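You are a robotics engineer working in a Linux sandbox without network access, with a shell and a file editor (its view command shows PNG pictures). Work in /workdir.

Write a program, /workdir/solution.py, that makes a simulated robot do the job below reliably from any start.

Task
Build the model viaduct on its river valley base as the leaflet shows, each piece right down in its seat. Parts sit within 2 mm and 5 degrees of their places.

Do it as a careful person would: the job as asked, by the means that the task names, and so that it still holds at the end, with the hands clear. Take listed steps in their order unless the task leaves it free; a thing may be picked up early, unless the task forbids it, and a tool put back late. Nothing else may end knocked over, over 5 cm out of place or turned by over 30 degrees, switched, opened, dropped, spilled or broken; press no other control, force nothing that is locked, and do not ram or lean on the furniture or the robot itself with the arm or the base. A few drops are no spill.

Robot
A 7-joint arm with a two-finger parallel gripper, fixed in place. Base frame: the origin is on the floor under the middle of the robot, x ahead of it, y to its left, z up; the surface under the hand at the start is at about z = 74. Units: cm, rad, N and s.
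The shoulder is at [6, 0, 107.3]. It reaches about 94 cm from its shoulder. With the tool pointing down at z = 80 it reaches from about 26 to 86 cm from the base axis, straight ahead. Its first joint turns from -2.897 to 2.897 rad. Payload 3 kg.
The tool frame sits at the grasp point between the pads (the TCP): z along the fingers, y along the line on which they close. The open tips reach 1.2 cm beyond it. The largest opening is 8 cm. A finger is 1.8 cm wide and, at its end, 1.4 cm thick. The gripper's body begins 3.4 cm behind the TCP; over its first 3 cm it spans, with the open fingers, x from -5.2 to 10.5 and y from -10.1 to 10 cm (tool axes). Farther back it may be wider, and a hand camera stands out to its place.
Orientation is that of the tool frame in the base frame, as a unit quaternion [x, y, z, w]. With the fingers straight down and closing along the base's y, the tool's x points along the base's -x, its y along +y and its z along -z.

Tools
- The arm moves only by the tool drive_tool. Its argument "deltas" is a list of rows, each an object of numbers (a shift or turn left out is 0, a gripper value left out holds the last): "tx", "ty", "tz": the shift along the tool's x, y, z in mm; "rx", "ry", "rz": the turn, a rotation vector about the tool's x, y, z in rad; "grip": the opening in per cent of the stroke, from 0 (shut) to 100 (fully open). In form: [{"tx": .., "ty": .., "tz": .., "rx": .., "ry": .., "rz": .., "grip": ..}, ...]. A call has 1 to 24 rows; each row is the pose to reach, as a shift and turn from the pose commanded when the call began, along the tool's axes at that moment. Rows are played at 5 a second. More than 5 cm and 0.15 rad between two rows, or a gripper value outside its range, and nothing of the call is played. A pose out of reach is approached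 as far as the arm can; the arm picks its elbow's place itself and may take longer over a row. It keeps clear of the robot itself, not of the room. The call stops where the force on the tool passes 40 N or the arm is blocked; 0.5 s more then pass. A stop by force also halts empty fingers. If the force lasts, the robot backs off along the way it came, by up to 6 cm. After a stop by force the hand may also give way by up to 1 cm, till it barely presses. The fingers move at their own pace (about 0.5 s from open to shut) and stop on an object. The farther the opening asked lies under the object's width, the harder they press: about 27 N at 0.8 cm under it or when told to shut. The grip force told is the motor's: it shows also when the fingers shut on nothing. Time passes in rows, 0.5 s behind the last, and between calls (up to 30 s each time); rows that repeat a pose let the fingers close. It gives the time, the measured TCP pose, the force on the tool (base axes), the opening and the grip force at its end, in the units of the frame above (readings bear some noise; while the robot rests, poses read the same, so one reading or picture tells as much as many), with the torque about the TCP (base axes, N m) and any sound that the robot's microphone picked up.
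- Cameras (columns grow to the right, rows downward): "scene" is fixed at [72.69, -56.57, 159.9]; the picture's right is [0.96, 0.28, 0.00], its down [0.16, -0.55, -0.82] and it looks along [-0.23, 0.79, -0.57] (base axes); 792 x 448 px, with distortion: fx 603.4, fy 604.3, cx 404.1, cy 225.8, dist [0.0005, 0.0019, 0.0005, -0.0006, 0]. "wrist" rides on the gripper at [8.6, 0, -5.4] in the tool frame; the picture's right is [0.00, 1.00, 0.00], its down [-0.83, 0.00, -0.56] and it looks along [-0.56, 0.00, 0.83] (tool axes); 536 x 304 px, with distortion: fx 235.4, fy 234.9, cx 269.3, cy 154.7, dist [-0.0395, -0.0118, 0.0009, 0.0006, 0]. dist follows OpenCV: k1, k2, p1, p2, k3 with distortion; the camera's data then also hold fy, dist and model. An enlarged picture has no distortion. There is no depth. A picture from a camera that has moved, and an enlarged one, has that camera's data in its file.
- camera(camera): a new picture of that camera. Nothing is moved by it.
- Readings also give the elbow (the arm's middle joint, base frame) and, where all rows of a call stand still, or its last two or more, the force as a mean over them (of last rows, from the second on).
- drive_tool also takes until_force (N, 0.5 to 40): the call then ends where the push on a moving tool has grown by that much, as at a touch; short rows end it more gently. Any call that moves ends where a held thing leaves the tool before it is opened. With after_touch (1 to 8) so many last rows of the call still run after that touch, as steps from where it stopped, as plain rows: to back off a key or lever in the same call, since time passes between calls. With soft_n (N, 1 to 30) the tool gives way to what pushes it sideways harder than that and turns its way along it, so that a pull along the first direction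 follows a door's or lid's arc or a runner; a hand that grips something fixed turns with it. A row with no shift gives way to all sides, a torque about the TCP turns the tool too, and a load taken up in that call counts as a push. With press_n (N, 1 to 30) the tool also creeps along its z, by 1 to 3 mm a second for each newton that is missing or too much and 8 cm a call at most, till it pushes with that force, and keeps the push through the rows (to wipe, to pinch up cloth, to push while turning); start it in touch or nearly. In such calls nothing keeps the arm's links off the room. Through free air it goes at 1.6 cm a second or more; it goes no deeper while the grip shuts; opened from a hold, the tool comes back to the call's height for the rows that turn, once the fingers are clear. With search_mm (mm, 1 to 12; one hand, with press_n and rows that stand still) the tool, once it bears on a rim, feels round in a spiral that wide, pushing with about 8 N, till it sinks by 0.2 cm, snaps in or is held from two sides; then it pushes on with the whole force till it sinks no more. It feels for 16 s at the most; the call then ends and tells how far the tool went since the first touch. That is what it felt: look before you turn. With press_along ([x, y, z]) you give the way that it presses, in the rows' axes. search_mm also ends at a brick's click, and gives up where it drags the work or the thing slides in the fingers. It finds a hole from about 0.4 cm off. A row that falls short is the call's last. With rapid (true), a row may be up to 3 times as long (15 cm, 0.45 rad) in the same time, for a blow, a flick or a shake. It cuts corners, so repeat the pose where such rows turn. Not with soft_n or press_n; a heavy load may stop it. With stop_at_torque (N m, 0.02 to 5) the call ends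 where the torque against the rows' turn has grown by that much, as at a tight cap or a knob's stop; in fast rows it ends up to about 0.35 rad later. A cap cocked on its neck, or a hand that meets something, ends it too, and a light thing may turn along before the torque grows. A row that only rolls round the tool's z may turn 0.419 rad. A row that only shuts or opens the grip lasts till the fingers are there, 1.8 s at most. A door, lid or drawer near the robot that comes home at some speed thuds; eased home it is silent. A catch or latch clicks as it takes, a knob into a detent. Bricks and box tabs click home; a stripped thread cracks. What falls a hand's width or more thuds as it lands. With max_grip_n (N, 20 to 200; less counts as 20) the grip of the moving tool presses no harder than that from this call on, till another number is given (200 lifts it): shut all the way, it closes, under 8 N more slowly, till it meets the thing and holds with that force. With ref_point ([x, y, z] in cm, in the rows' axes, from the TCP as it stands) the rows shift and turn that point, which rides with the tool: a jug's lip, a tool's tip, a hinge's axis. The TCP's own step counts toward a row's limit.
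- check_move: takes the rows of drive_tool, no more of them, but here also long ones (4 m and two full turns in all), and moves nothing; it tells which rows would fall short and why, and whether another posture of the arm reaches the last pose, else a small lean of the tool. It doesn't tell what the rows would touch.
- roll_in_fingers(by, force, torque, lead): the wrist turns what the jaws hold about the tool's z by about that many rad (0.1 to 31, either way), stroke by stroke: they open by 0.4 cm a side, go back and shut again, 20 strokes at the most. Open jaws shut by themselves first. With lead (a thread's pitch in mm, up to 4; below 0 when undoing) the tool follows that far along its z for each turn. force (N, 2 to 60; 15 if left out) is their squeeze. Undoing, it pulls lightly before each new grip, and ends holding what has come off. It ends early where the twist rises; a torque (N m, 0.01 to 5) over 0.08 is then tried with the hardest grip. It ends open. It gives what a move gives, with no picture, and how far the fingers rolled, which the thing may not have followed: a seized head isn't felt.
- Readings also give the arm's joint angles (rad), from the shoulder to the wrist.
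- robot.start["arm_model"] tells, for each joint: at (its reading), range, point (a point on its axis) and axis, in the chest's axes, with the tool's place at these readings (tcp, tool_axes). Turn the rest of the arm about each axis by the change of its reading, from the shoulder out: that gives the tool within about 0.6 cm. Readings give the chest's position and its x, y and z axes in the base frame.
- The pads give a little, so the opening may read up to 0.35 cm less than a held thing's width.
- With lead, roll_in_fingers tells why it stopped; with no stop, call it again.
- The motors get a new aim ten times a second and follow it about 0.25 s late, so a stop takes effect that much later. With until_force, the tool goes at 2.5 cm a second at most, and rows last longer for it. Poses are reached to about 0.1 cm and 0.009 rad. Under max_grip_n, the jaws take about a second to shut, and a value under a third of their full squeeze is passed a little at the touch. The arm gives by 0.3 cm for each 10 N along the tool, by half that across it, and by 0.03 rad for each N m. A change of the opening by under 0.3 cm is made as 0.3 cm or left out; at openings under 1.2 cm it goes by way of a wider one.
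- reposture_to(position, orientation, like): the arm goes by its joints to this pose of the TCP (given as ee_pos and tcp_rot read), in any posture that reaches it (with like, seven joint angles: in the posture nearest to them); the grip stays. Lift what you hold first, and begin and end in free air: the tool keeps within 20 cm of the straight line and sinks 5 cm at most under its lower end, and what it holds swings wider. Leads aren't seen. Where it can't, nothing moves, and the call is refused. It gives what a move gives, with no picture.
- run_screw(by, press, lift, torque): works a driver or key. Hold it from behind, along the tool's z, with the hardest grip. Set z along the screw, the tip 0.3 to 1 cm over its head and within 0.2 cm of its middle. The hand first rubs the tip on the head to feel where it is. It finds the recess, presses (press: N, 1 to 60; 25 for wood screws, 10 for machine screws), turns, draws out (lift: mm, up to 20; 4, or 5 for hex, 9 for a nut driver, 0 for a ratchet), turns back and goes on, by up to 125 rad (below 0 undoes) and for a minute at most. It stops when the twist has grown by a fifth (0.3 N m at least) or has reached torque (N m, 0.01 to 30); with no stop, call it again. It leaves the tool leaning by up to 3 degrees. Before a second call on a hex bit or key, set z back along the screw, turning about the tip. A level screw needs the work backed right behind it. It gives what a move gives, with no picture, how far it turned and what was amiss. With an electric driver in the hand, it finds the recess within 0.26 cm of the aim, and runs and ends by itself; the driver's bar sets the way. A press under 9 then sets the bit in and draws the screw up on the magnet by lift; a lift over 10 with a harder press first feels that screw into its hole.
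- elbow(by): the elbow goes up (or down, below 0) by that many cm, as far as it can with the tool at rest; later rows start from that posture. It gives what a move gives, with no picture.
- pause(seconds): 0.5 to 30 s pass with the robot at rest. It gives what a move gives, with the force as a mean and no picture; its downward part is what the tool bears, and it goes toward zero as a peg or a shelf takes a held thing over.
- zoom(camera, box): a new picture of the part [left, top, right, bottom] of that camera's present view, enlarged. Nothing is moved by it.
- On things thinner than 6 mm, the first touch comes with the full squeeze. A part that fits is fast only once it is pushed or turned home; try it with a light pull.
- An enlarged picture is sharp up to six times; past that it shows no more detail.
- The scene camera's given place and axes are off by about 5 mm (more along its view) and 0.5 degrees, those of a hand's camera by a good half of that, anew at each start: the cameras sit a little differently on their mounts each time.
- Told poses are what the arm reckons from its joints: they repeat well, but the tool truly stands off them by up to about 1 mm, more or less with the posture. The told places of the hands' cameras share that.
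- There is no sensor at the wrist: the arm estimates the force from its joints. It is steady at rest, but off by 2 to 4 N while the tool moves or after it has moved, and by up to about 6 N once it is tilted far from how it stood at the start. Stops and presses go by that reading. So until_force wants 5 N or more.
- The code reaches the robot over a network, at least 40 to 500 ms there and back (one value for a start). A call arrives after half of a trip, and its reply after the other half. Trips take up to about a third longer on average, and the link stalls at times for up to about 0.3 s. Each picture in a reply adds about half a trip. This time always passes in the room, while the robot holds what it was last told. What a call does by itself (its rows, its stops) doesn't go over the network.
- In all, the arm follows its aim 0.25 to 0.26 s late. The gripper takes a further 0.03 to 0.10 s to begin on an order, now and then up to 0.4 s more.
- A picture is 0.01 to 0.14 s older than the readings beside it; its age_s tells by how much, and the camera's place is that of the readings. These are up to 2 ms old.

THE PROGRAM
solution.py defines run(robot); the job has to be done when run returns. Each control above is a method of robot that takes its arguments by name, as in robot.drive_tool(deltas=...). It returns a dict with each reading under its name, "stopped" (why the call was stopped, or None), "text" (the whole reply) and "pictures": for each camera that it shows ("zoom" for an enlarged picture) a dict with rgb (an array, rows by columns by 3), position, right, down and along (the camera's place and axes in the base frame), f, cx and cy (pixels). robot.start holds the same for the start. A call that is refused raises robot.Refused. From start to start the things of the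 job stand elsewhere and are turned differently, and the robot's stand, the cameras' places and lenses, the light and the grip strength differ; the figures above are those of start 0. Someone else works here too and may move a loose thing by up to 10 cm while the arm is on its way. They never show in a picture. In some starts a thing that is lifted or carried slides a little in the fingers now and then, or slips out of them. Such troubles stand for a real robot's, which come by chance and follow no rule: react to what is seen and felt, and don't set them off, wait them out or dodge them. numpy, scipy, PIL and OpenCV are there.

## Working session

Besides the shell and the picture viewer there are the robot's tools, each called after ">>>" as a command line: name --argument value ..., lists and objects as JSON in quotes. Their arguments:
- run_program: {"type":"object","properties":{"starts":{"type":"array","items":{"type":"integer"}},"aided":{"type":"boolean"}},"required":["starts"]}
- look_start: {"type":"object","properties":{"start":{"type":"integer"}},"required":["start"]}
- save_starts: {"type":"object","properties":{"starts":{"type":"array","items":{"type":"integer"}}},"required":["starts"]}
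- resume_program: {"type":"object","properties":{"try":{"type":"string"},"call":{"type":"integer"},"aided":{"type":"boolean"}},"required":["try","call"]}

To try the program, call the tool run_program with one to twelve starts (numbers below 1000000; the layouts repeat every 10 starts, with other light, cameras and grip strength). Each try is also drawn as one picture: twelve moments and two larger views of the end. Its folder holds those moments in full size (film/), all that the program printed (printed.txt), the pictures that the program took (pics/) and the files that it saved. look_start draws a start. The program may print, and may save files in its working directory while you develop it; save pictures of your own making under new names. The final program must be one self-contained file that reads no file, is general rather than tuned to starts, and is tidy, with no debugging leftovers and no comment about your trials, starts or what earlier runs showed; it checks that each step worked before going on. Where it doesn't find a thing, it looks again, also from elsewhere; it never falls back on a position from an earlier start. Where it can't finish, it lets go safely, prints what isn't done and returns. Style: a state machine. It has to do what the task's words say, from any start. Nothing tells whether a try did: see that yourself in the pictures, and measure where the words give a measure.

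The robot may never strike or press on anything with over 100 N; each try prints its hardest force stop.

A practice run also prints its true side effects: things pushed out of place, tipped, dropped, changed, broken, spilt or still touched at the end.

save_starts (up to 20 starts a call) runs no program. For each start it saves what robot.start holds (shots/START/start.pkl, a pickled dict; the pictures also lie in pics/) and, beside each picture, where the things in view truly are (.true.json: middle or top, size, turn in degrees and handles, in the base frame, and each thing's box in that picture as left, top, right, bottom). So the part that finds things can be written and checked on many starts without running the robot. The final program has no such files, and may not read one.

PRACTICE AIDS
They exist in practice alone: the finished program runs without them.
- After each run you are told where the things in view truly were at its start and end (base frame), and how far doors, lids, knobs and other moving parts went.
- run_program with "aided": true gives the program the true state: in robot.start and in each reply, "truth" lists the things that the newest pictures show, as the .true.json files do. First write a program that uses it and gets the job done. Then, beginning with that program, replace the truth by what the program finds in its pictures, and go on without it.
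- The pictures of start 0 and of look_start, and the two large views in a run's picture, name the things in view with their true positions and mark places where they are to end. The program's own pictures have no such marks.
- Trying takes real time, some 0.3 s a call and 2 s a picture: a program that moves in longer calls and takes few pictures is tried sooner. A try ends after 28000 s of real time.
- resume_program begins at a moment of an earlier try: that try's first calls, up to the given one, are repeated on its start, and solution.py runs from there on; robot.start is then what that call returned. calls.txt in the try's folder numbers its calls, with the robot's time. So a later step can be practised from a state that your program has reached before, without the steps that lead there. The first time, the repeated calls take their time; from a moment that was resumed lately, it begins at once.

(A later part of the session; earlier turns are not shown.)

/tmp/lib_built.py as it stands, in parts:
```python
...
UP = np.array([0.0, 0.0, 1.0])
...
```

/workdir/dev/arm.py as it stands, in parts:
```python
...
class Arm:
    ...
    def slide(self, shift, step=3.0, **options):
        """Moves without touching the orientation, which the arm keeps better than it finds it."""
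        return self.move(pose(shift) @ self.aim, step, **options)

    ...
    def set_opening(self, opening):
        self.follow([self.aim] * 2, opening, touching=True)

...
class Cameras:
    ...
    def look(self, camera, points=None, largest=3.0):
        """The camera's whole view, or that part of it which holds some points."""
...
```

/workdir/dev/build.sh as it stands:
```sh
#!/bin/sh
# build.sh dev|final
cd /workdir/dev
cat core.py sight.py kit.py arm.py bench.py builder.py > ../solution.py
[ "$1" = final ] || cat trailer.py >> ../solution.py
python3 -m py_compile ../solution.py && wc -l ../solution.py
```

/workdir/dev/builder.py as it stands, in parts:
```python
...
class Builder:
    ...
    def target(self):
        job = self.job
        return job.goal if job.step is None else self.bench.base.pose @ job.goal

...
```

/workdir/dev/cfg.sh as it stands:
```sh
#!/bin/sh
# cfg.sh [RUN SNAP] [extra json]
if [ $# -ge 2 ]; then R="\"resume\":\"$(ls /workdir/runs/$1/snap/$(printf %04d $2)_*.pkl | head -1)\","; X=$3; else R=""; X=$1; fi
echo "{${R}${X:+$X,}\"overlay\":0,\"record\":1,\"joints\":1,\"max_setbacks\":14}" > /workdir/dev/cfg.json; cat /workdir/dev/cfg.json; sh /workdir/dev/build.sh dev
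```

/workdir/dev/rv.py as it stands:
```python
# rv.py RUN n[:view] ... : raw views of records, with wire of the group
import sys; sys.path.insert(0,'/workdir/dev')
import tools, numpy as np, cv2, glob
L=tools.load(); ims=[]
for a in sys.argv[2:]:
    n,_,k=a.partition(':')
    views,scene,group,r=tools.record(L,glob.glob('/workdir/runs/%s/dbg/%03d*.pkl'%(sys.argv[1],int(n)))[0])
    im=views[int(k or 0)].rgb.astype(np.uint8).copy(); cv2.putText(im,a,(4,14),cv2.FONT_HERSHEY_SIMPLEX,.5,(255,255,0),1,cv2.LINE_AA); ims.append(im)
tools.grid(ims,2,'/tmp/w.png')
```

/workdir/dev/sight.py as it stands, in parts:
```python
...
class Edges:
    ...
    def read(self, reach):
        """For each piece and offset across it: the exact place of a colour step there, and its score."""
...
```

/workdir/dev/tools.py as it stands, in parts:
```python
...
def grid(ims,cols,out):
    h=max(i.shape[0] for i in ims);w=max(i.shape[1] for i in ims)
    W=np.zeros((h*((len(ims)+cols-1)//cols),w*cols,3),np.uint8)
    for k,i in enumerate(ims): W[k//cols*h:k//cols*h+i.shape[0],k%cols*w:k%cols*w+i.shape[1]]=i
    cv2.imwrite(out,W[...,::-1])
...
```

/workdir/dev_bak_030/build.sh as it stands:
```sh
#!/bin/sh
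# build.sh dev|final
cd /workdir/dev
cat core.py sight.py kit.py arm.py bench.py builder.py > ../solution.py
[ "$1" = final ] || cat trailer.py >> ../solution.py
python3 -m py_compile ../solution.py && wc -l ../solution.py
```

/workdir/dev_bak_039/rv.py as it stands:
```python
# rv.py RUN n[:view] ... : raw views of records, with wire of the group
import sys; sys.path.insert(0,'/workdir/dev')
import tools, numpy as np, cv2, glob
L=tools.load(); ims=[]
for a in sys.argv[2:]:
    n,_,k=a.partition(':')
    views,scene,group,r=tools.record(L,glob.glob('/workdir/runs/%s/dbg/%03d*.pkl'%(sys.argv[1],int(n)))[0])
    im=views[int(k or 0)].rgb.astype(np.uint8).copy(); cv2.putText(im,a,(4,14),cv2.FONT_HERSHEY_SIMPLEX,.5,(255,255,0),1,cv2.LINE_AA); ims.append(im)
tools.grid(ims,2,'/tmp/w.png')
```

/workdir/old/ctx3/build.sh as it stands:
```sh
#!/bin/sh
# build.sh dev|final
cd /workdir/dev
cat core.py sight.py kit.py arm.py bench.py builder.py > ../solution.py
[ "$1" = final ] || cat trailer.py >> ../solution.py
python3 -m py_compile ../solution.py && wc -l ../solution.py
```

>>> run_program --starts '[112,113,114,115,116,117,118,119,120,121,122,123]'

```text
start 112: the program ran to its end; ended at 657 s after 377 calls; force stops 0; side effects: none; picture: runs/043_start112/film.png
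truly, at the start (base frame, cm): river valley base middle [44.6, 60.1, 76.2], turned -41.0 degrees; pier footing middle [50.1, 22.7, 76.1], turned -42.0 degrees; viaduct pier middle [58.5, 28.9, 77.6], turned -42.0 degrees; viaduct abutment middle [64.6, 36.9, 81.9], turned -42.0 degrees; pier footing middle [54.7, 18.5, 76.1], turned -42.0 degrees; viaduct pier middle [64.4, 23.5, 77.6], turned -42.0 degrees; viaduct abutment middle [71.4, 30.7, 81.9], turned -42.0 degrees; viaduct arch middle [6.4, 68.5, 77.9], turned -40.0 degrees; viaduct arch middle [13.1, 76.4, 77.9], turned -40.0 degrees; viaduct arch middle [19.9, 84.4, 77.9], turned -40.0 degrees; ballasted track middle [29.4, 42.0, 75.2], turned -39.0 degrees; brick parapet middle [21.7, 54.9, 76.0], turned -39.0 degrees; brick parapet middle [32.6, 46.1, 76.0], turned -39.0 degrees; brick parapet middle [43.5, 37.3, 76.0], turned -39.0 degrees; brick parapet middle [24.0, 57.7, 76.0], turned -39.0 degrees; brick parapet middle [34.9, 48.9, 76.0], turned -39.0 degrees
truly, at the end (base frame, cm): river valley base middle [44.6, 60.1, 76.2], turned -41.0 degrees; pier footing middle [41.8, 65.1, 76.9], turned -41.0 degrees; viaduct pier middle [41.9, 65.2, 80.6], turned -41.0 degrees; viaduct abutment middle [32.9, 73.0, 84.9], turned 139.0 degrees; pier footing middle [50.0, 58.1, 76.9], turned -41.0 degrees; viaduct pier middle [50.0, 58.1, 80.6], turned -41.0 degrees; viaduct abutment middle [59.0, 50.2, 84.9], turned -41.0 degrees; viaduct arch middle [37.8, 68.7, 86.4], turned -41.0 degrees; viaduct arch middle [54.1, 54.5, 86.4], turned 139.0 degrees; viaduct arch middle [45.9, 61.6, 86.4], turned -41.0 degrees; ballasted track middle [45.9, 61.6, 90.3], turned -41.0 degrees; brick parapet middle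 [39.3, 70.4, 90.5], turned -41.0 degrees; brick parapet middle [47.4, 63.4, 90.5], turned -41.0 degrees; brick parapet middle [52.6, 52.8, 90.5], turned -41.0 degrees; brick parapet middle [55.6, 56.2, 90.5], turned 139.0 degrees; brick parapet middle [36.3, 67.0, 90.5], turned -41.0 degrees
The viaduct is built.
built 17 calls 377 clock 657 real 1345

start 113: the program ran to its end; ended at 712 s after 422 calls; force stops 0; side effects: none; picture: runs/043_start113/film.png
truly, at the start (base frame, cm): river valley base middle [44.4, 58.6, 76.2], turned -47.0 degrees; pier footing middle [52.0, 26.1, 76.1], turned -48.0 degrees; viaduct pier middle [61.0, 31.5, 77.6], turned -48.0 degrees; viaduct abutment middle [67.9, 38.7, 81.9], turned -48.0 degrees; pier footing middle [56.1, 21.5, 76.1], turned -48.0 degrees; viaduct pier middle [66.3, 25.5, 77.6], turned -48.0 degrees; viaduct abutment middle [74.1, 31.9, 81.9], turned -48.0 degrees; viaduct arch middle [4.7, 70.9, 77.9], turned -48.0 degrees; viaduct arch middle [12.4, 77.9, 77.9], turned -48.0 degrees; viaduct arch middle [20.1, 84.9, 77.9], turned -48.0 degrees; ballasted track middle [29.3, 43.7, 75.2], turned -46.0 degrees; brick parapet middle [23.4, 57.5, 76.0], turned -46.0 degrees; brick parapet middle [33.1, 47.3, 76.0], turned -46.0 degrees; brick parapet middle [42.8, 37.2, 76.0], turned -46.0 degrees; brick parapet middle [26.1, 59.9, 76.0], turned -46.0 degrees; brick parapet middle [35.7, 49.8, 76.0], turned -46.0 degrees
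truly, at the end (base frame, cm): river valley base middle [44.4, 58.6, 76.2], turned -47.0 degrees; pier footing middle [42.2, 63.9, 76.9], turned -48.0 degrees; viaduct pier middle [42.3, 63.9, 80.6], turned -47.0 degrees; viaduct abutment middle [34.1, 72.7, 84.9], turned 133.0 degrees; pier footing middle [49.5, 56.0, 76.9], turned -47.0 degrees; viaduct pier middle [49.6, 56.0, 80.6], turned -47.0 degrees; viaduct abutment middle [57.6, 47.2, 84.9], turned -47.0 degrees; viaduct arch middle [38.6, 67.9, 86.4], turned -47.0 degrees; viaduct arch middle [53.3, 52.0, 86.4], turned -47.0 degrees; viaduct arch middle [45.9, 60.0, 86.4], turned -47.0 degrees; ballasted track middle [45.9, 59.9, 90.3], turned -47.0 degrees; brick parapet middle [40.3, 69.5, 90.5], turned -47.0 degrees; brick parapet middle [47.7, 61.5, 90.5], turned -47.0 degrees; brick parapet middle [51.6, 50.4, 90.5], turned -47.0 degrees; brick parapet middle [55.0, 53.5, 90.5], turned -47.0 degrees; brick parapet middle [36.9, 66.3, 90.5], turned -47.0 degrees
The viaduct is built.
built 17 calls 422 clock 712 real 1396 1:the pier footing slipped out; 6:the arch does not go down into its seat

start 114: the program ran to its end; ended at 566 s after 368 calls; force stops 0; side effects: none; picture: runs/043_start114/film.png
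truly, at the start (base frame, cm): river valley base middle [45.0, 59.3, 76.2], turned -50.0 degrees; pier footing middle [52.2, 21.7, 76.1], turned -36.0 degrees; viaduct pier middle [59.9, 28.9, 77.6], turned -36.0 degrees; viaduct abutment middle [65.2, 37.4, 81.9], turned -36.0 degrees; pier footing middle [57.3, 18.1, 76.1], turned -36.0 degrees; viaduct pier middle [66.4, 24.2, 77.6], turned -36.0 degrees; viaduct abutment middle [72.6, 32.0, 81.9], turned -36.0 degrees; viaduct arch middle [0.8, 75.9, 77.9], turned -63.0 degrees; viaduct arch middle [10.1, 80.6, 77.9], turned -63.0 degrees; viaduct arch middle [19.3, 85.4, 77.9], turned -63.0 degrees; ballasted track middle [28.1, 43.9, 75.2], turned -49.0 degrees; brick parapet middle [22.8, 57.8, 76.0], turned -49.0 degrees; brick parapet middle [32.0, 47.3, 76.0], turned -49.0 degrees; brick parapet middle [41.2, 36.7, 76.0], turned -49.0 degrees; brick parapet middle [25.5, 60.2, 76.0], turned -49.0 degrees; brick parapet middle [34.7, 49.6, 76.0], turned -49.0 degrees
truly, at the end (base frame, cm): river valley base middle [45.0, 59.4, 76.2], turned -50.0 degrees; pier footing middle [43.1, 64.8, 76.9], turned -50.0 degrees; viaduct pier middle [43.1, 64.8, 80.6], turned -50.0 degrees; viaduct abutment middle [35.5, 73.9, 84.9], turned 130.0 degrees; pier footing middle [50.0, 56.5, 76.9], turned -50.0 degrees; viaduct pier middle [50.1, 56.5, 80.6], turned -50.0 degrees; viaduct abutment middle [57.7, 47.4, 84.9], turned -50.0 degrees; viaduct arch middle [39.7, 68.9, 86.4], turned -50.0 degrees; viaduct arch middle [53.5, 52.3, 86.4], turned -50.0 degrees; viaduct arch middle [46.6, 60.6, 86.4], turned -50.0 degrees; ballasted track middle [46.6, 60.6, 90.3], turned -50.0 degrees; brick parapet middle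 [41.4, 70.4, 90.5], turned -50.0 degrees; brick parapet middle [48.4, 62.1, 90.5], turned -50.0 degrees; brick parapet middle [51.8, 50.8, 90.5], turned -50.0 degrees; brick parapet middle [55.3, 53.8, 90.5], turned -50.0 degrees; brick parapet middle [37.9, 67.4, 90.5], turned -50.0 degrees
The viaduct is built.
built 17 calls 368 clock 566 real 1212

start 115: the program ran to its end; ended at 740 s after 396 calls; force stops 0; side effects: none; picture: runs/043_start115/film.png
truly, at the start (base frame, cm): river valley base middle [45.1, 57.9, 76.2], turned -40.0 degrees; pier footing middle [51.9, 25.2, 76.1], turned -46.0 degrees; viaduct pier middle [60.7, 31.0, 77.6], turned -46.0 degrees; viaduct abutment middle [67.3, 38.5, 81.9], turned -46.0 degrees; pier footing middle [56.2, 20.8, 76.1], turned -46.0 degrees; viaduct pier middle [66.2, 25.3, 77.6], turned -46.0 degrees; viaduct abutment middle [73.7, 32.0, 81.9], turned -46.0 degrees; viaduct arch middle [7.0, 73.6, 77.9], turned -54.0 degrees; viaduct arch middle [15.3, 79.7, 77.9], turned -54.0 degrees; viaduct arch middle [23.7, 85.9, 77.9], turned -54.0 degrees; ballasted track middle [28.0, 43.3, 75.2], turned -46.0 degrees; brick parapet middle [21.9, 57.0, 76.0], turned -46.0 degrees; brick parapet middle [31.7, 47.0, 76.0], turned -46.0 degrees; brick parapet middle [41.5, 37.0, 76.0], turned -46.0 degrees; brick parapet middle [24.5, 59.5, 76.0], turned -46.0 degrees; brick parapet middle [34.3, 49.5, 76.0], turned -46.0 degrees
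truly, at the end (base frame, cm): river valley base middle [45.1, 57.9, 76.2], turned -40.0 degrees; pier footing middle [42.2, 62.9, 76.9], turned -40.0 degrees; viaduct pier middle [42.2, 62.9, 80.6], turned -40.0 degrees; viaduct abutment middle [33.1, 70.5, 84.9], turned 140.0 degrees; pier footing middle [50.5, 56.0, 76.9], turned -40.0 degrees; viaduct pier middle [50.5, 56.0, 80.6], turned -40.0 degrees; viaduct abutment middle [59.7, 48.4, 84.9], turned -39.0 degrees; viaduct arch middle [38.0, 66.4, 86.4], turned -40.0 degrees; viaduct arch middle [46.3, 59.5, 86.4], turned -40.0 degrees; viaduct arch middle [54.6, 52.6, 86.4], turned 141.0 degrees; ballasted track middle [46.4, 59.5, 90.3], turned -40.0 degrees; brick parapet middle [39.5, 68.2, 90.5], turned -40.0 degrees; brick parapet middle [47.8, 61.3, 90.5], turned -40.0 degrees; brick parapet middle [44.8, 57.7, 90.5], turned -40.0 degrees; brick parapet middle [56.1, 54.3, 90.5], turned 141.0 degrees; brick parapet middle [36.5, 64.7, 90.5], turned -40.0 degrees
The viaduct is built.
built 17 calls 396 clock 740 real 1491

start 116: the program ran to its end; ended at 643 s after 393 calls; force stops 0; side effects: none; picture: runs/043_start116/film.png
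truly, at the start (base frame, cm): river valley base middle [44.6, 59.4, 76.2], turned -41.0 degrees; pier footing middle [49.9, 24.9, 76.1], turned -47.0 degrees; viaduct pier middle [58.8, 30.4, 77.6], turned -47.0 degrees; viaduct abutment middle [65.6, 37.8, 81.9], turned -47.0 degrees; pier footing middle [54.1, 20.3, 76.1], turned -47.0 degrees; viaduct pier middle [64.3, 24.5, 77.6], turned -47.0 degrees; viaduct abutment middle [71.9, 31.1, 81.9], turned -47.0 degrees; viaduct arch middle [6.7, 72.3, 77.9], turned -50.0 degrees; viaduct arch middle [14.6, 79.0, 77.9], turned -50.0 degrees; viaduct arch middle [22.6, 85.8, 77.9], turned -50.0 degrees; ballasted track middle [29.0, 43.1, 75.2], turned -45.0 degrees; brick parapet middle [22.8, 56.7, 76.0], turned -45.0 degrees; brick parapet middle [32.7, 46.8, 76.0], turned -45.0 degrees; brick parapet middle [42.6, 36.9, 76.0], turned -45.0 degrees; brick parapet middle [25.3, 59.3, 76.0], turned -45.0 degrees; brick parapet middle [35.2, 49.4, 76.0], turned -45.0 degrees
truly, at the end (base frame, cm): river valley base middle [44.6, 59.5, 76.2], turned -41.0 degrees; pier footing middle [41.9, 64.5, 76.9], turned -41.0 degrees; viaduct pier middle [41.9, 64.5, 80.6], turned -41.0 degrees; viaduct abutment middle [33.0, 72.4, 84.9], turned 139.0 degrees; pier footing middle [50.0, 57.4, 76.9], turned -42.0 degrees; viaduct pier middle [50.0, 57.4, 80.6], turned -42.0 degrees; viaduct abutment middle [58.9, 49.5, 84.9], turned -41.0 degrees; viaduct arch middle [37.9, 68.1, 86.4], turned -41.0 degrees; viaduct arch middle [46.0, 61.0, 86.4], turned -41.0 degrees; viaduct arch middle [54.1, 53.8, 86.4], turned 139.0 degrees; ballasted track middle [46.0, 60.9, 90.3], turned -41.0 degrees; brick parapet middle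 [39.4, 69.9, 90.5], turned -41.0 degrees; brick parapet middle [47.6, 62.7, 90.5], turned -41.0 degrees; brick parapet middle [52.6, 52.1, 90.5], turned 139.0 degrees; brick parapet middle [55.6, 55.5, 90.5], turned 139.0 degrees; brick parapet middle [36.4, 66.4, 90.5], turned -41.0 degrees
The viaduct is built.
built 17 calls 393 clock 643 real 1339 9:the track does not go down into its seat

start 117: the program ran to its end; ended at 725 s after 375 calls; force stops 0; side effects: none; picture: runs/043_start117/film.png
truly, at the start (base frame, cm): river valley base middle [45.9, 58.3, 76.2], turned -40.0 degrees; pier footing middle [52.1, 25.2, 76.1], turned -45.0 degrees; viaduct pier middle [60.8, 31.1, 77.6], turned -45.0 degrees; viaduct abutment middle [67.3, 38.7, 81.9], turned -45.0 degrees; pier footing middle [56.5, 20.9, 76.1], turned -45.0 degrees; viaduct pier middle [66.5, 25.5, 77.6], turned -45.0 degrees; viaduct abutment middle [73.8, 32.2, 81.9], turned -45.0 degrees; viaduct arch middle [7.5, 69.0, 77.9], turned -47.0 degrees; viaduct arch middle [15.1, 76.1, 77.9], turned -47.0 degrees; viaduct arch middle [22.7, 83.2, 77.9], turned -47.0 degrees; ballasted track middle [29.9, 41.8, 75.2], turned -44.0 degrees; brick parapet middle [23.4, 55.2, 76.0], turned -44.0 degrees; brick parapet middle [33.5, 45.5, 76.0], turned -44.0 degrees; brick parapet middle [43.6, 35.8, 76.0], turned -44.0 degrees; brick parapet middle [25.9, 57.8, 76.0], turned -44.0 degrees; brick parapet middle [36.0, 48.1, 76.0], turned -44.0 degrees
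truly, at the end (base frame, cm): river valley base middle [45.9, 58.3, 76.2], turned -40.0 degrees; pier footing middle [43.0, 63.3, 76.9], turned -40.0 degrees; viaduct pier middle [43.1, 63.3, 80.6], turned -40.0 degrees; viaduct abutment middle [33.9, 70.9, 84.9], turned 140.0 degrees; pier footing middle [51.4, 56.4, 76.9], turned -40.0 degrees; viaduct pier middle [51.4, 56.4, 80.6], turned -40.0 degrees; viaduct abutment middle [60.5, 48.8, 84.9], turned -40.0 degrees; viaduct arch middle [38.9, 66.8, 86.4], turned -40.0 degrees; viaduct arch middle [55.5, 53.0, 86.4], turned 140.0 degrees; viaduct arch middle [47.3, 59.8, 86.4], turned -40.0 degrees; ballasted track middle [47.3, 59.8, 90.3], turned -40.0 degrees; brick parapet middle [40.4, 68.5, 90.5], turned -40.0 degrees; brick parapet middle [48.7, 61.6, 90.5], turned -40.0 degrees; brick parapet middle [54.1, 51.2, 90.5], turned -40.0 degrees; brick parapet middle [57.0, 54.7, 90.5], turned 140.0 degrees; brick parapet middle [37.5, 65.0, 90.5], turned -40.0 degrees
The viaduct is built.
built 17 calls 375 clock 725 real 1380

start 118: the program ran to its end; ended at 372 s after 244 calls; force stops 0; side effects: via pier0 is still touched; picture: runs/043_start118/film.png
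truly, at the start (base frame, cm): river valley base middle [44.8, 58.1, 76.2], turned -43.0 degrees; pier footing middle [51.8, 24.3, 76.1], turned -44.0 degrees; viaduct pier middle [60.3, 30.4, 77.6], turned -44.0 degrees; viaduct abutment middle [66.7, 38.1, 81.9], turned -44.0 degrees; pier footing middle [56.3, 20.0, 76.1], turned -44.0 degrees; viaduct pier middle [66.1, 24.8, 77.6], turned -44.0 degrees; viaduct abutment middle [73.3, 31.8, 81.9], turned -44.0 degrees; viaduct arch middle [4.8, 70.7, 77.9], turned -50.0 degrees; viaduct arch middle [12.8, 77.4, 77.9], turned -50.0 degrees; viaduct arch middle [20.8, 84.1, 77.9], turned -50.0 degrees; ballasted track middle [28.9, 44.8, 75.2], turned -45.0 degrees; brick parapet middle [22.6, 58.3, 76.0], turned -45.0 degrees; brick parapet middle [32.6, 48.5, 76.0], turned -45.0 degrees; brick parapet middle [42.6, 38.6, 76.0], turned -45.0 degrees; brick parapet middle [25.1, 60.8, 76.0], turned -45.0 degrees; brick parapet middle [35.1, 51.0, 76.0], turned -45.0 degrees
truly, at the end (base frame, cm): river valley base middle [44.8, 58.1, 76.2], turned -43.0 degrees; pier footing middle [42.2, 63.3, 76.9], turned -43.0 degrees; viaduct pier middle [60.1, 31.8, 85.4], turned -44.0 degrees; viaduct abutment middle [66.7, 38.2, 81.9], turned -44.0 degrees; pier footing middle [50.1, 55.9, 76.9], turned -43.0 degrees; viaduct pier middle [66.2, 24.9, 77.6], turned -44.0 degrees; viaduct abutment middle [73.4, 31.8, 81.9], turned -44.0 degrees; viaduct arch middle [4.8, 70.7, 77.9], turned -50.0 degrees; viaduct arch middle [12.8, 77.4, 77.9], turned -50.0 degrees; viaduct arch middle [20.8, 84.1, 77.9], turned -50.0 degrees; ballasted track middle [28.9, 44.8, 75.2], turned -45.0 degrees; brick parapet middle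 [22.6, 58.3, 76.0], turned -45.0 degrees; brick parapet middle [32.6, 48.5, 76.0], turned -45.0 degrees; brick parapet middle [42.6, 38.6, 76.0], turned -45.0 degrees; brick parapet middle [25.1, 60.8, 76.0], turned -45.0 degrees; brick parapet middle [35.1, 51.0, 76.0], turned -45.0 degrees
Trouble: the pier clings to the hand.
Trouble: the pier clings to the hand.
Trouble: the pier clings to the hand.
built 2 calls 244 clock 371 real 912 2:the pier clings to the hand; 2:the pier clings to the hand; 2:the pier clings to the hand; 2:the pier clings to the hand; 2:the pier clings to the hand; 2:the pier clings to the hand; 2:the pier clings to the hand; 2:the pier clings to the hand; 2:the pier clings to the hand; 2:the pier clings to the hand; 2:the pier clings to the hand; 2:the pier clings to the hand; 2:the pier clings to the hand; 2:the pier clings to the hand; 2:the pier clings to the hand

start 119: the program ran to its end; ended at 694 s after 379 calls; force stops 0; side effects: none; picture: runs/043_start119/film.png
truly, at the start (base frame, cm): river valley base middle [42.9, 57.8, 76.2], turned -44.0 degrees; pier footing middle [52.4, 25.2, 76.1], turned -43.0 degrees; viaduct pier middle [60.8, 31.4, 77.6], turned -43.0 degrees; viaduct abutment middle [67.0, 39.3, 81.9], turned -43.0 degrees; pier footing middle [56.9, 21.0, 76.1], turned -43.0 degrees; viaduct pier middle [66.7, 26.0, 77.6], turned -43.0 degrees; viaduct abutment middle [73.8, 33.1, 81.9], turned -43.0 degrees; viaduct arch middle [6.6, 71.8, 77.9], turned -53.0 degrees; viaduct arch middle [14.9, 78.1, 77.9], turned -53.0 degrees; viaduct arch middle [23.1, 84.4, 77.9], turned -53.0 degrees; ballasted track middle [29.0, 43.1, 75.2], turned -45.0 degrees; brick parapet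 middle [22.8, 56.7, 76.0], turned -45.0 degrees; brick parapet middle [32.7, 46.8, 76.0], turned -45.0 degrees; brick parapet middle [42.6, 36.9, 76.0], turned -45.0 degrees; brick parapet middle [25.3, 59.3, 76.0], turned -45.0 degrees; brick parapet middle [35.2, 49.4, 76.0], turned -45.0 degrees
truly, at the end (base frame, cm): river valley base middle [42.9, 57.9, 76.2], turned -44.0 degrees; pier footing middle [40.4, 63.0, 76.9], turned -44.0 degrees; viaduct pier middle [40.4, 63.1, 80.6], turned -44.0 degrees; viaduct abutment middle [31.8, 71.3, 84.9], turned 136.0 degrees; pier footing middle [48.2, 55.6, 76.9], turned -44.0 degrees; viaduct pier middle [48.2, 55.6, 80.6], turned -44.0 degrees; viaduct abutment middle [56.7, 47.3, 84.9], turned -44.0 degrees; viaduct arch middle [36.5, 66.8, 86.4], turned -44.0 degrees; viaduct arch middle [44.3, 59.3, 86.4], turned -44.0 degrees; viaduct arch middle [52.1, 51.8, 86.4], turned -44.0 degrees; ballasted track middle [44.3, 59.3, 90.3], turned -44.0 degrees; brick parapet middle [53.6, 53.4, 90.5], turned -44.0 degrees; brick parapet middle [38.1, 68.5, 90.5], turned -44.0 degrees; brick parapet middle [50.5, 50.1, 90.5], turned -44.0 degrees; brick parapet middle [45.9, 61.0, 90.5], turned -44.0 degrees; brick parapet middle [34.9, 65.2, 90.5], turned -44.0 degrees
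The viaduct is built.
built 17 calls 379 clock 694 real 1373

start 120: the program ran to its end; ended at 638 s after 368 calls; force stops 0; side effects: none; picture: runs/043_start120/film.png
truly, at the start (base frame, cm): river valley base middle [45.3, 58.7, 76.2], turned -52.0 degrees; pier footing middle [53.0, 22.7, 76.1], turned -39.0 degrees; viaduct pier middle [61.0, 29.5, 77.6], turned -39.0 degrees; viaduct abutment middle [66.6, 37.8, 81.9], turned -39.0 degrees; pier footing middle [57.8, 18.8, 76.1], turned -39.0 degrees; viaduct pier middle [67.2, 24.5, 77.6], turned -39.0 degrees; viaduct abutment middle [73.8, 32.0, 81.9], turned -39.0 degrees; viaduct arch middle [4.5, 73.5, 77.9], turned -59.0 degrees; viaduct arch middle [13.5, 78.8, 77.9], turned -59.0 degrees; viaduct arch middle [22.4, 84.1, 77.9], turned -59.0 degrees; ballasted track middle [29.0, 43.1, 75.2], turned -45.0 degrees; brick parapet middle [22.8, 56.7, 76.0], turned -45.0 degrees; brick parapet middle [32.7, 46.8, 76.0], turned -45.0 degrees; brick parapet middle [42.6, 36.9, 76.0], turned -45.0 degrees; brick parapet middle [25.3, 59.3, 76.0], turned -45.0 degrees; brick parapet middle [35.2, 49.4, 76.0], turned -45.0 degrees
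truly, at the end (base frame, cm): river valley base middle [45.3, 58.7, 76.2], turned -52.0 degrees; pier footing middle [43.5, 64.2, 76.9], turned -52.0 degrees; viaduct pier middle [43.5, 64.2, 80.6], turned -52.0 degrees; viaduct abutment middle [36.1, 73.5, 84.9], turned 128.0 degrees; pier footing middle [50.2, 55.7, 76.9], turned -52.0 degrees; viaduct pier middle [50.2, 55.7, 80.6], turned -52.0 degrees; viaduct abutment middle [57.6, 46.3, 84.9], turned -52.0 degrees; viaduct arch middle [40.2, 68.4, 86.4], turned -52.0 degrees; viaduct arch middle [53.6, 51.4, 86.4], turned -52.0 degrees; viaduct arch middle [46.9, 59.9, 86.4], turned -52.0 degrees; ballasted track middle [46.9, 59.9, 90.3], turned -52.0 degrees; brick parapet middle [42.0, 69.9, 90.5], turned -52.0 degrees; brick parapet middle [48.7, 61.3, 90.5], turned -52.0 degrees; brick parapet middle [51.8, 49.9, 90.5], turned -52.0 degrees; brick parapet middle [55.4, 52.8, 90.5], turned -51.0 degrees; brick parapet middle [38.4, 67.0, 90.5], turned -52.0 degrees
The viaduct is built.
built 17 calls 368 clock 638 real 1324

start 121: the program ran to its end; ended at 732 s after 385 calls; force stops 0; side effects: none; picture: runs/043_start121/film.png
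truly, at the start (base frame, cm): river valley base middle [44.2, 58.6, 76.2], turned -50.0 degrees; pier footing middle [51.0, 24.0, 76.1], turned -44.0 degrees; viaduct pier middle [59.6, 30.0, 77.6], turned -44.0 degrees; viaduct abutment middle [66.0, 37.8, 81.9], turned -44.0 degrees; pier footing middle [55.5, 19.7, 76.1], turned -44.0 degrees; viaduct pier middle [65.4, 24.5, 77.6], turned -44.0 degrees; viaduct abutment middle [72.6, 31.4, 81.9], turned -44.0 degrees; viaduct arch middle [5.2, 72.2, 77.9], turned -54.0 degrees; viaduct arch middle [13.6, 78.4, 77.9], turned -54.0 degrees; viaduct arch middle [22.0, 84.6, 77.9], turned -54.0 degrees; ballasted track middle [29.5, 41.9, 75.2], turned -45.0 degrees; brick parapet middle [23.2, 55.5, 76.0], turned -45.0 degrees; brick parapet middle [33.1, 45.6, 76.0], turned -45.0 degrees; brick parapet middle [43.0, 35.7, 76.0], turned -45.0 degrees; brick parapet middle [25.8, 58.0, 76.0], turned -45.0 degrees; brick parapet middle [35.7, 48.1, 76.0], turned -45.0 degrees
truly, at the end (base frame, cm): river valley base middle [44.2, 58.6, 76.2], turned -50.0 degrees; pier footing middle [42.2, 64.0, 76.9], turned -50.0 degrees; viaduct pier middle [42.2, 64.0, 80.6], turned -50.0 degrees; viaduct abutment middle [34.6, 73.1, 84.9], turned 130.0 degrees; pier footing middle [49.2, 55.7, 76.9], turned -50.0 degrees; viaduct pier middle [49.2, 55.7, 80.6], turned -50.0 degrees; viaduct abutment middle [56.8, 46.6, 84.9], turned -50.0 degrees; viaduct arch middle [38.8, 68.1, 86.4], turned -50.0 degrees; viaduct arch middle [52.7, 51.5, 86.4], turned -50.0 degrees; viaduct arch middle [45.7, 59.8, 86.4], turned -50.0 degrees; ballasted track middle [45.7, 59.8, 90.3], turned -50.0 degrees; brick parapet middle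 [40.5, 69.6, 90.5], turned -50.0 degrees; brick parapet middle [47.4, 61.3, 90.5], turned -50.0 degrees; brick parapet middle [50.9, 50.0, 90.5], turned 130.0 degrees; brick parapet middle [54.4, 53.0, 90.5], turned -50.0 degrees; brick parapet middle [37.0, 66.6, 90.5], turned -50.0 degrees
The viaduct is built.
built 17 calls 385 clock 732 real 1465

start 122: the program ran to its end; ended at 994 s after 470 calls; force stops 0; side effects: none; picture: runs/043_start122/film.png
truly, at the start (base frame, cm): river valley base middle [44.6, 60.1, 76.2], turned -41.0 degrees; pier footing middle [50.1, 22.7, 76.1], turned -42.0 degrees; viaduct pier middle [58.5, 28.9, 77.6], turned -42.0 degrees; viaduct abutment middle [64.6, 36.9, 81.9], turned -42.0 degrees; pier footing middle [54.7, 18.5, 76.1], turned -42.0 degrees; viaduct pier middle [64.4, 23.5, 77.6], turned -42.0 degrees; viaduct abutment middle [71.4, 30.7, 81.9], turned -42.0 degrees; viaduct arch middle [6.4, 68.5, 77.9], turned -40.0 degrees; viaduct arch middle [13.1, 76.4, 77.9], turned -40.0 degrees; viaduct arch middle [19.9, 84.4, 77.9], turned -40.0 degrees; ballasted track middle [29.4, 42.0, 75.2], turned -39.0 degrees; brick parapet middle [21.7, 54.9, 76.0], turned -39.0 degrees; brick parapet middle [32.6, 46.1, 76.0], turned -39.0 degrees; brick parapet middle [43.5, 37.3, 76.0], turned -39.0 degrees; brick parapet middle [24.0, 57.7, 76.0], turned -39.0 degrees; brick parapet middle [34.9, 48.9, 76.0], turned -39.0 degrees
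truly, at the end (base frame, cm): river valley base middle [44.6, 60.1, 76.2], turned -41.0 degrees; pier footing middle [41.8, 65.1, 76.9], turned -41.0 degrees; viaduct pier middle [41.9, 65.1, 80.6], turned -41.0 degrees; viaduct abutment middle [32.9, 73.0, 84.9], turned 139.0 degrees; pier footing middle [50.0, 58.0, 76.9], turned -41.0 degrees; viaduct pier middle [50.0, 58.0, 80.6], turned -41.0 degrees; viaduct abutment middle [58.9, 50.2, 84.9], turned -41.0 degrees; viaduct arch middle [54.1, 54.5, 86.4], turned -41.0 degrees; viaduct arch middle [37.8, 68.7, 86.4], turned -41.0 degrees; viaduct arch middle [45.9, 61.5, 86.4], turned -41.0 degrees; ballasted track middle [46.0, 61.5, 90.3], turned -41.0 degrees; brick parapet middle [39.3, 70.4, 90.5], turned -41.0 degrees; brick parapet middle [47.4, 63.3, 90.5], turned -41.0 degrees; brick parapet middle [52.6, 52.7, 90.5], turned -41.0 degrees; brick parapet middle [55.6, 56.2, 90.5], turned 139.0 degrees; brick parapet middle [36.3, 66.9, 90.5], turned -41.0 degrees
The viaduct is built.
built 17 calls 470 clock 994 real 1738 6:the arch does not go down into its seat; 6:the arch is not to be seen over its seat; 6:the arch has moved

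start 123: the program ran to its end; ended at 589 s after 374 calls; force stops 0; side effects: none; picture: runs/043_start123/film.png
truly, at the start (base frame, cm): river valley base middle [44.4, 58.6, 76.2], turned -47.0 degrees; pier footing middle [52.0, 26.1, 76.1], turned -48.0 degrees; viaduct pier middle [61.0, 31.5, 77.6], turned -48.0 degrees; viaduct abutment middle [67.9, 38.7, 81.9], turned -48.0 degrees; pier footing middle [56.1, 21.5, 76.1], turned -48.0 degrees; viaduct pier middle [66.3, 25.5, 77.6], turned -48.0 degrees; viaduct abutment middle [74.1, 31.9, 81.9], turned -48.0 degrees; viaduct arch middle [4.7, 70.9, 77.9], turned -48.0 degrees; viaduct arch middle [12.4, 77.9, 77.9], turned -48.0 degrees; viaduct arch middle [20.1, 84.9, 77.9], turned -48.0 degrees; ballasted track middle [29.3, 43.7, 75.2], turned -46.0 degrees; brick parapet middle [23.4, 57.5, 76.0], turned -46.0 degrees; brick parapet middle [33.1, 47.3, 76.0], turned -46.0 degrees; brick parapet middle [42.8, 37.2, 76.0], turned -46.0 degrees; brick parapet middle [26.1, 59.9, 76.0], turned -46.0 degrees; brick parapet middle [35.7, 49.8, 76.0], turned -46.0 degrees
truly, at the end (base frame, cm): river valley base middle [44.4, 58.6, 76.2], turned -47.0 degrees; pier footing middle [42.2, 63.9, 76.9], turned -47.0 degrees; viaduct pier middle [42.2, 63.9, 80.6], turned -47.0 degrees; viaduct abutment middle [34.2, 72.7, 84.9], turned 133.0 degrees; pier footing middle [49.6, 56.0, 76.9], turned -47.0 degrees; viaduct pier middle [49.5, 56.0, 80.6], turned -47.0 degrees; viaduct abutment middle [57.6, 47.2, 84.9], turned -47.0 degrees; viaduct arch middle [38.6, 67.9, 86.4], turned -47.0 degrees; viaduct arch middle [53.2, 52.0, 86.4], turned -47.0 degrees; viaduct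 arch middle [45.8, 59.9, 86.4], turned -47.0 degrees; ballasted track middle [45.9, 60.0, 90.3], turned -47.0 degrees; brick parapet middle [40.3, 69.5, 90.5], turned -47.0 degrees; brick parapet middle [47.5, 61.5, 90.5], turned -47.0 degrees; brick parapet middle [51.5, 50.4, 90.5], turned -47.0 degrees; brick parapet middle [54.9, 53.6, 90.5], turned -47.0 degrees; brick parapet middle [36.9, 66.4, 90.5], turned -47.0 degrees
The viaduct is built.
built 17 calls 374 clock 589 real 1283
```

```bash
cd /workdir; python3 dev/q.py 043_start118 2 62
```

```text
SELECT b2 
APPROACH b2 pier step 2 at [60.37 30.25 74.61] lean 0 open [4.3 4.3]
   #52 n=13  -> [60.39 30.25 83.61] yaw-133.3 lean0.1 F[1.3 0.1 -1.4] gap4.44/0  
   L027 pier q=0.92 d=[0.02 -0.01 -0.02] r=[-0.0 -0.0 -0.0]
GRASP b2 
   #54 n=12 uf8 -> [60.45 30.27 78.50] yaw-133.3 lean0.1 F[1.9 0.2 0.1] gap4.44/0  
   #55 n=2  -> [60.44 30.27 78.51] yaw-133.7 lean0.1 F[2.2 1.5 0.1] gap2.46/38  
   L028 pier q=0.78 d=[-0.03 -0.01 -0] r=[-0.2 -0.0 -0.1]
CARRY b2 
   #57 n=3  -> [60.44 30.27 80.01] yaw-133.7 lean0.1 F[2.9 1.1 -0.6] gap2.46/38  
   #58 n=18  -> [42.32 63.25 83.19] yaw-133.0 lean0.2 F[1.0 0.2 -1.3] gap2.44/38  
ALIGN b2 
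   L029 base q=0.78 d=[0.01 0 -0.02] r=[-0.0 0.0 0.0]
   L030 pier q=0.87 d=[0 0 0.61] r=[0.7 -0.2 0.2]
   #61 n=3 uf9 -> [42.24 63.19 83.56] yaw-133.0 lean0.2 F[2.3 0.2 -0.2] gap2.44/38  
   L031 base q=0.78 d=[0.01 -0.02 -0] r=[0.0 -0.0 0.0]
   L032 pier q=0.92 d=[0 0 0] r=[0.1 0.0 0.1]
INSERT b2 
   #64 n=15 uf14.0 -> [42.29 63.28 82.11] yaw-133.0 lean0.2 F[-1.3 -3.5 12.3] gap2.45/38  
RELEASE b2 
   #65 n=2  -> [42.30 63.27 82.11] yaw-133.0 lean0.1 F[1.6 -0.5 -0.8] gap4.34/0  
   #66 n=1 uf8 -> [42.31 63.31 82.10] yaw-133.0 lean0.2 F[0.5 -1.7 -0.6] gap4.34/0 STOP row 1: the force on the tool changed by as much
   #67 n=5  -> [42.20 63.30 86.03] yaw-132.9 lean0.3 F[1.9 1.1 -1.7] gap4.35/0  
VERIFY b2 
   L033 pier q=0.07 d=[0.40 -0.14 0.01] r=[-0.0 0.0 -0.3] (+1, best 0.21)
   #70 n=2  -> [42.20 63.30 86.00] yaw-132.9 lean0.3 F[2.1 1.1 -1.1] gap2.46/38  
!! SETBACK the pier clings to the hand
CARRY b2 
   #71 n=3  -> [42.20 63.26 87.46] yaw-132.9 lean0.3 F[0.7 -0.9 -1.8] gap2.46/38  
   #72 n=4  -> [42.22 63.15 83.62] yaw-132.8 lean0.7 F[1.0 1.1 -0.6] gap2.46/38  
ALIGN b2 
   L035 base q=0.80 d=[-0.01 0.01 -0.03] r=[0.0 -0.0 0.0]
   L036 pier q=0.91 d=[0 0 -0.02] r=[1.2 0.0 -0.1]
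   #75 n=2 uf9 -> [42.24 63.22 83.25] yaw-132.8 lean0.7 F[1.0 -0.1 -0.8] gap2.46/38  
   L037 base q=0.80 d=[-0.01 0 0.01] r=[0.0 -0.0 -0.0]
   L038 pier q=0.87 d=[-0.01 0 -0.02] r=[1.1 0.0 -0.1]
INSERT b2 
   #78 n=14 uf14.0 -> [42.24 63.29 82.10] yaw-132.7 lean0.7 F[2.2 -0.6 0.8] gap2.46/39 STOP row 14: the force on the tool changed by as
RELEASE b2 
   #79 n=2  -> [42.24 63.21 82.12] yaw-132.8 lean0.7 F[3.7 -0.1 -0.2] gap4.26/0  
   #80 n=3 uf8 -> [42.20 63.29 82.08] yaw-132.6 lean0.8 F[1.9 -0.1 1.2] gap4.26/0 STOP row 3: the force on the tool changed by as much 
   #81 n=6  -> [42.17 63.26 86.67] yaw-132.6 lean0.8 F[2.7 1.1 -1.0] gap4.26/0  
VERIFY b2 
   L039 pier q=0.05 d=[0.38 -0.08 0] r=[-0.0 0.0 -0.2] (+1, best 0.05)
   #84 n=2  -> [42.17 63.25 86.72] yaw-132.6 lean0.8 F[2.6 0.4 -0.1] gap2.48/38  
!! SETBACK the pier clings to the hand
CARRY b2 
   #85 n=3  -> [42.16 63.30 88.22] yaw-132.6 lean0.8 F[1.4 0.0 -1.0] gap2.46/37  
   #86 n=4  -> [42.31 63.17 83.86] yaw-132.6 lean1.3 F[1.2 -0.1 -1.3] gap2.46/38  
ALIGN b2 
   L041 base q=0.79 d=[0.03 0.01 -0] r=[-0.0 -0.0 -0.0]
   L042 pier q=0.87 d=[0 0 -0.02] r=[1.5 0.1 -0.1]
   #89 n=2 uf9 -> [42.20 63.21 83.57] yaw-132.6 lean1.3 F[0.5 1.4 -1.1] gap2.46/38  
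   L043 base q=0.77 d=[0 0 -0.01] r=[0.0 -0.0 0.0]
   L044 pier q=0.88 d=[0 0 -0.03] r=[1.4 0.1 -0.1]
INSERT b2 
   #92 n=15 uf14.0 -> [42.26 63.28 82.10] yaw-132.6 lean1.4 F[1.5 -1.3 1.4] gap2.46/38 STOP row 15: the force on the tool changed by as
RELEASE b2 
   #93 n=2  -> [42.27 63.17 82.08] yaw-132.6 lean1.4 F[2.8 -0.7 0.1] gap4.26/0  
   #94 n=3 uf8 -> [42.29 63.21 82.07] yaw-132.6 lean1.4 F[0.8 -0.4 1.5] gap4.26/0 STOP row 3: the force on the tool changed by as much 
   #95 n=6  -> [42.25 63.19 86.73] yaw-132.6 lean1.4 F[2.5 1.2 -1.7] gap4.26/0  
VERIFY b2 
```

```bash
cd /workdir; python3 dev/rv.py 043_start118 30:1 32:1 33:0 33:1 39:1 36:1; python3 dev/q.py 043_start118 "START_AFRESH" 40; cat dev/hk_cling.py
```

```text
START_AFRESH b2 
PUT_BACK b2 
CARRY b2 
   #113 n=3  -> [42.31 63.21 87.54] yaw-133.0 lean2.0 F[1.5 -0.1 -0.9] gap2.48/38  
   #114 n=13  -> [60.13 31.65 87.82] yaw-133.9 lean2.1 F[-0.3 -0.3 -0.6] gap2.46/38  
SET_DOWN b2 
   L053 pier q=0.85 d=[0 0.02 -0.03] r=[0.2 0.0 -0.2]
   #116 n=5 uf8 -> [60.16 31.70 85.97] yaw-134.0 lean0.5 F[0.6 -0.1 0.2] gap2.46/38  
   #117 n=16 uf8 -> [60.16 31.68 79.30] yaw-134.0 lean0.5 F[2.0 0.6 0.2] gap2.45/38  
   #118 n=10 uf6 -> [60.17 31.67 79.14] yaw-134.0 lean0.5 F[1.1 0.3 0.7] gap2.45/38 STOP row 6: the force on the tool changed by as muc
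RELEASE b2 
   #119 n=2  -> [60.17 31.68 79.12] yaw-133.9 lean0.5 F[2.0 0.7 -0.4] gap4.26/0  
   #120 n=3 uf8 -> [60.18 31.66 79.12] yaw-133.9 lean0.6 F[1.3 -0.2 1.0] gap4.26/0 STOP row 3: the force on the tool changed by as much
   #121 n=8  -> [60.14 31.66 86.89] yaw-134.0 lean0.5 F[0.4 1.3 -0.3] gap4.26/0  
VERIFY b2 
   L054 pier q=0 d=[-0.01 0.01 -0] r=[-0.0 -0.0 0.0] (+1, best 0.03)
   #124 n=2  -> [60.14 31.66 86.85] yaw-134.0 lean0.5 F[0.4 1.3 0.1] gap2.46/38  
!! SETBACK the pier clings to the hand
CARRY b2 
   #125 n=3  -> [60.13 31.69 88.41] yaw-134.0 lean0.5 F[2.1 0.9 -0.9] gap2.46/38  
   #126 n=3  -> [60.22 31.70 88.10] yaw-133.8 lean1.1 F[1.6 0.1 0.4] gap2.46/37  
SET_DOWN b2 
   L056 pier q=0.90 d=[0 0.01 -0.01] r=[0.1 0.1 -0.2]
   #128 n=6 uf8 -> [60.20 31.74 86.15] yaw-133.9 lean0.6 F[1.1 0.6 0.3] gap2.46/38  
   #129 n=16 uf8 -> [60.24 31.79 79.46] yaw-133.9 lean0.6 F[0.3 0.4 -1.6] gap2.46/38  
   #130 n=10 uf6 -> [60.26 31.82 79.15] yaw-133.9 lean0.6 F[0.2 0.8 1.0] gap2.46/38 STOP row 6: the force on the tool changed by as muc
RELEASE b2 
   #131 n=2  -> [60.26 31.82 79.14] yaw-133.9 lean0.6 F[0.7 1.3 0.1] gap4.26/0  
   #132 n=3 uf8 -> [60.26 31.81 79.14] yaw-133.8 lean0.6 F[0.2 0.7 1.7] gap4.26/0 STOP row 3: the force on the tool changed by as much 
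   #133 n=8  -> [60.24 31.78 86.88] yaw-134.0 lean0.6 F[1.7 -0.6 -1.5] gap4.26/0  
VERIFY b2 
   L057 pier q=0 d=[-0.01 0.01 -0] r=[-0.0 -0.0 -0.0] (+1, best 0.14)
   #136 n=2  -> [60.24 31.78 86.84] yaw-134.0 lean0.6 F[1.7 -0.5 -0.8] gap2.48/38  
!! SETBACK the pier clings to the hand
CARRY b2 
   #137 n=3  -> [60.21 31.77 88.35] yaw-134.0 lean0.6 F[2.5 -0.6 -2.2] gap2.48/38  
   #138 n=3  -> [60.19 31.76 88.11] yaw-134.0 lean0.6 F[2.2 0.7 -0.4] gap2.46/38  
SET_DOWN b2 
   L059 pier q=0.84 d=[0 0.01 -0.03] r=[0.2 0.1 -0.2]
   #140 n=6 uf8 -> [60.22 31.75 86.11] yaw-134.0 lean0.6 F[2.0 1.1 0.5] gap2.46/38  
"""dev-only: the first release does not open the jaws"""
done=[]
def before(L,b,state,S,log,cfg):
    if state.__name__=='release' and not done:
        done.append(b.job.leaving); b.job.leaving=0
    elif len(done)==1:
        b.job.leaving=done[0]; done.append(0)
```

View /tmp/w.png

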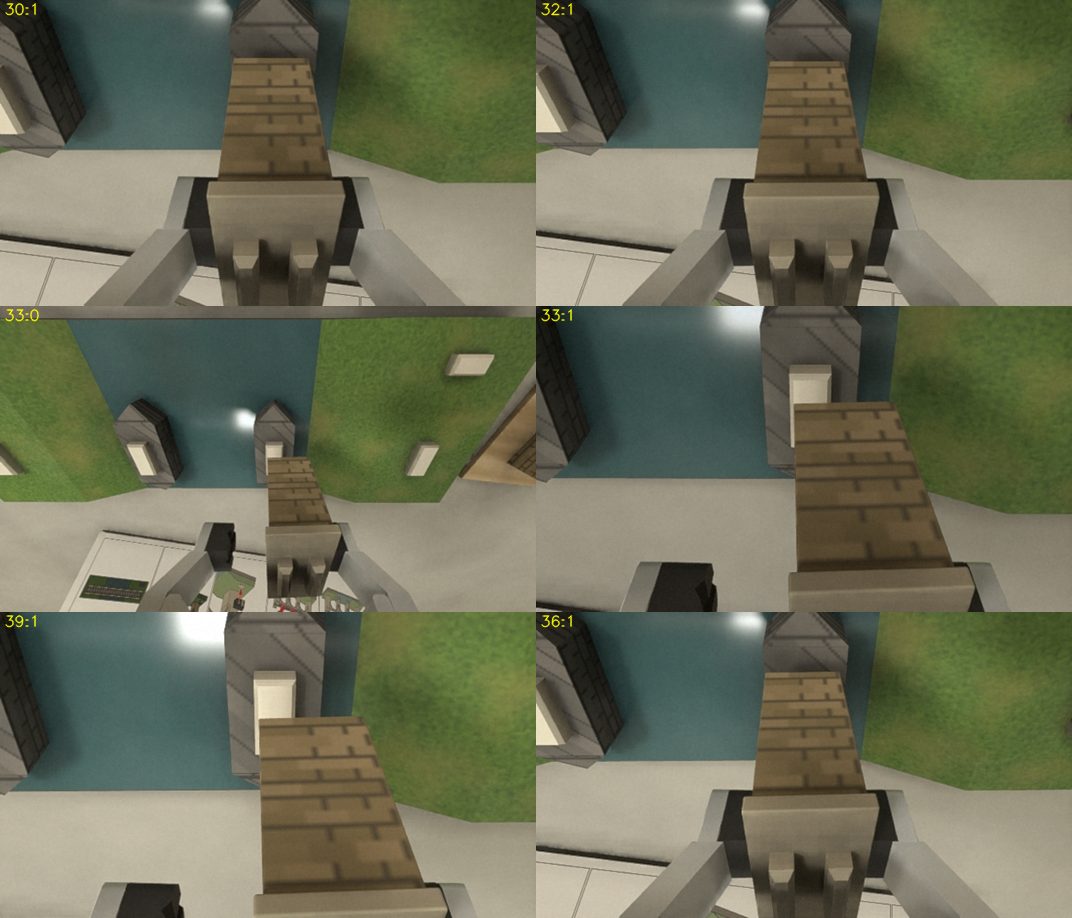

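```bash
cd /workdir; ls runs/043_start118/snap | head; cat > dev/hk_free.py <<'E'
"""dev-only: experiments on freeing a clinging part"""
import numpy as np, tools, cv2
def before(L,b,state,S,log,cfg):
    if S.state!='release': return None
    def release():
        arm,job=b.arm,b.job; ims=[]
        def shot(t):
            im=b.cameras.look('wrist',job.part.corners+0,2.0).rgb.astype(np.uint8).copy(); cv2.putText(im,t,(4,14),cv2.FONT_HERSHEY_SIMPLEX,.5,(255,255,0),1,cv2.LINE_AA); ims.append(im)
        job.part.pose=b.target()
        exec(open('/workdir/dev/exp.txt').read(),dict(L=L,b=b,arm=arm,job=job,shot=shot,np=np,UP=L.UP,log=log))
        tools.grid(ims,2,'/tmp/w.png')
        return None
    return release
E
cat > dev/exp.txt <<'E'
shot('shut')
arm.set_opening(4.3); shot('open 4.3')
arm.aim=arm.tool
arm.slide(-UP*0.6,0.15,until_force=22); shot('down')
arm.slide(UP*4,1.0); shot('up')
E
sh dev/cfg.sh 043_start118 58 '"hook":"hk_free"'
```

```text
0015_select.pkl
0023_align.pkl
0034_select.pkl
0041_align.pkl
0051_select.pkl
0058_align.pkl
0072_align.pkl
0086_align.pkl
0100_align.pkl
{"resume":"/workdir/runs/043_start118/snap/0058_align.pkl","hook":"hk_free","overlay":0,"record":1,"joints":1,"max_setbacks":14}
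2035 ../solution.py
```

>>> resume_program --try "043_start118" --call 58

```text
start 118: the program ran to its end; ended at 137 s after 13 calls; force stops 0; side effects: via pier0 is still touched; picture: runs/044_start118/film.png
truly, at the start (base frame, cm): river valley base middle [44.8, 58.1, 76.2], turned -43.0 degrees; pier footing middle [51.8, 24.3, 76.1], turned -44.0 degrees; viaduct pier middle [60.3, 30.4, 77.6], turned -44.0 degrees; viaduct abutment middle [66.7, 38.1, 81.9], turned -44.0 degrees; pier footing middle [56.3, 20.0, 76.1], turned -44.0 degrees; viaduct pier middle [66.1, 24.8, 77.6], turned -44.0 degrees; viaduct abutment middle [73.3, 31.8, 81.9], turned -44.0 degrees; viaduct arch middle [4.8, 70.7, 77.9], turned -50.0 degrees; viaduct arch middle [12.8, 77.4, 77.9], turned -50.0 degrees; viaduct arch middle [20.8, 84.1, 77.9], turned -50.0 degrees; ballasted track middle [28.9, 44.8, 75.2], turned -45.0 degrees; brick parapet middle [22.6, 58.3, 76.0], turned -45.0 degrees; brick parapet middle [32.6, 48.5, 76.0], turned -45.0 degrees; brick parapet middle [42.6, 38.6, 76.0], turned -45.0 degrees; brick parapet middle [25.1, 60.8, 76.0], turned -45.0 degrees; brick parapet middle [35.1, 51.0, 76.0], turned -45.0 degrees
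truly, at the end (base frame, cm): river valley base middle [44.8, 58.1, 76.2], turned -43.0 degrees; pier footing middle [42.2, 63.2, 76.9], turned -43.0 degrees; viaduct pier middle [41.5, 63.8, 84.0], turned -43.0 degrees; viaduct abutment middle [66.7, 38.1, 81.9], turned -44.0 degrees; pier footing middle [50.1, 55.9, 76.9], turned -43.0 degrees; viaduct pier middle [66.1, 24.8, 77.6], turned -44.0 degrees; viaduct abutment middle [73.3, 31.8, 81.9], turned -44.0 degrees; viaduct arch middle [4.8, 70.7, 77.9], turned -50.0 degrees; viaduct arch middle [12.8, 77.4, 77.9], turned -50.0 degrees; viaduct arch middle [20.8, 84.1, 77.9], turned -50.0 degrees; ballasted track middle [28.9, 44.8, 75.2], turned -45.0 degrees; brick parapet middle [22.6, 58.3, 76.0], turned -45.0 degrees; brick parapet middle [32.6, 48.5, 76.0], turned -45.0 degrees; brick parapet middle [42.6, 38.6, 76.0], turned -45.0 degrees; brick parapet middle [25.1, 60.8, 76.0], turned -45.0 degrees; brick parapet middle [35.1, 51.0, 76.0], turned -45.0 degrees
built 2 calls 71 clock 136 real 34
```

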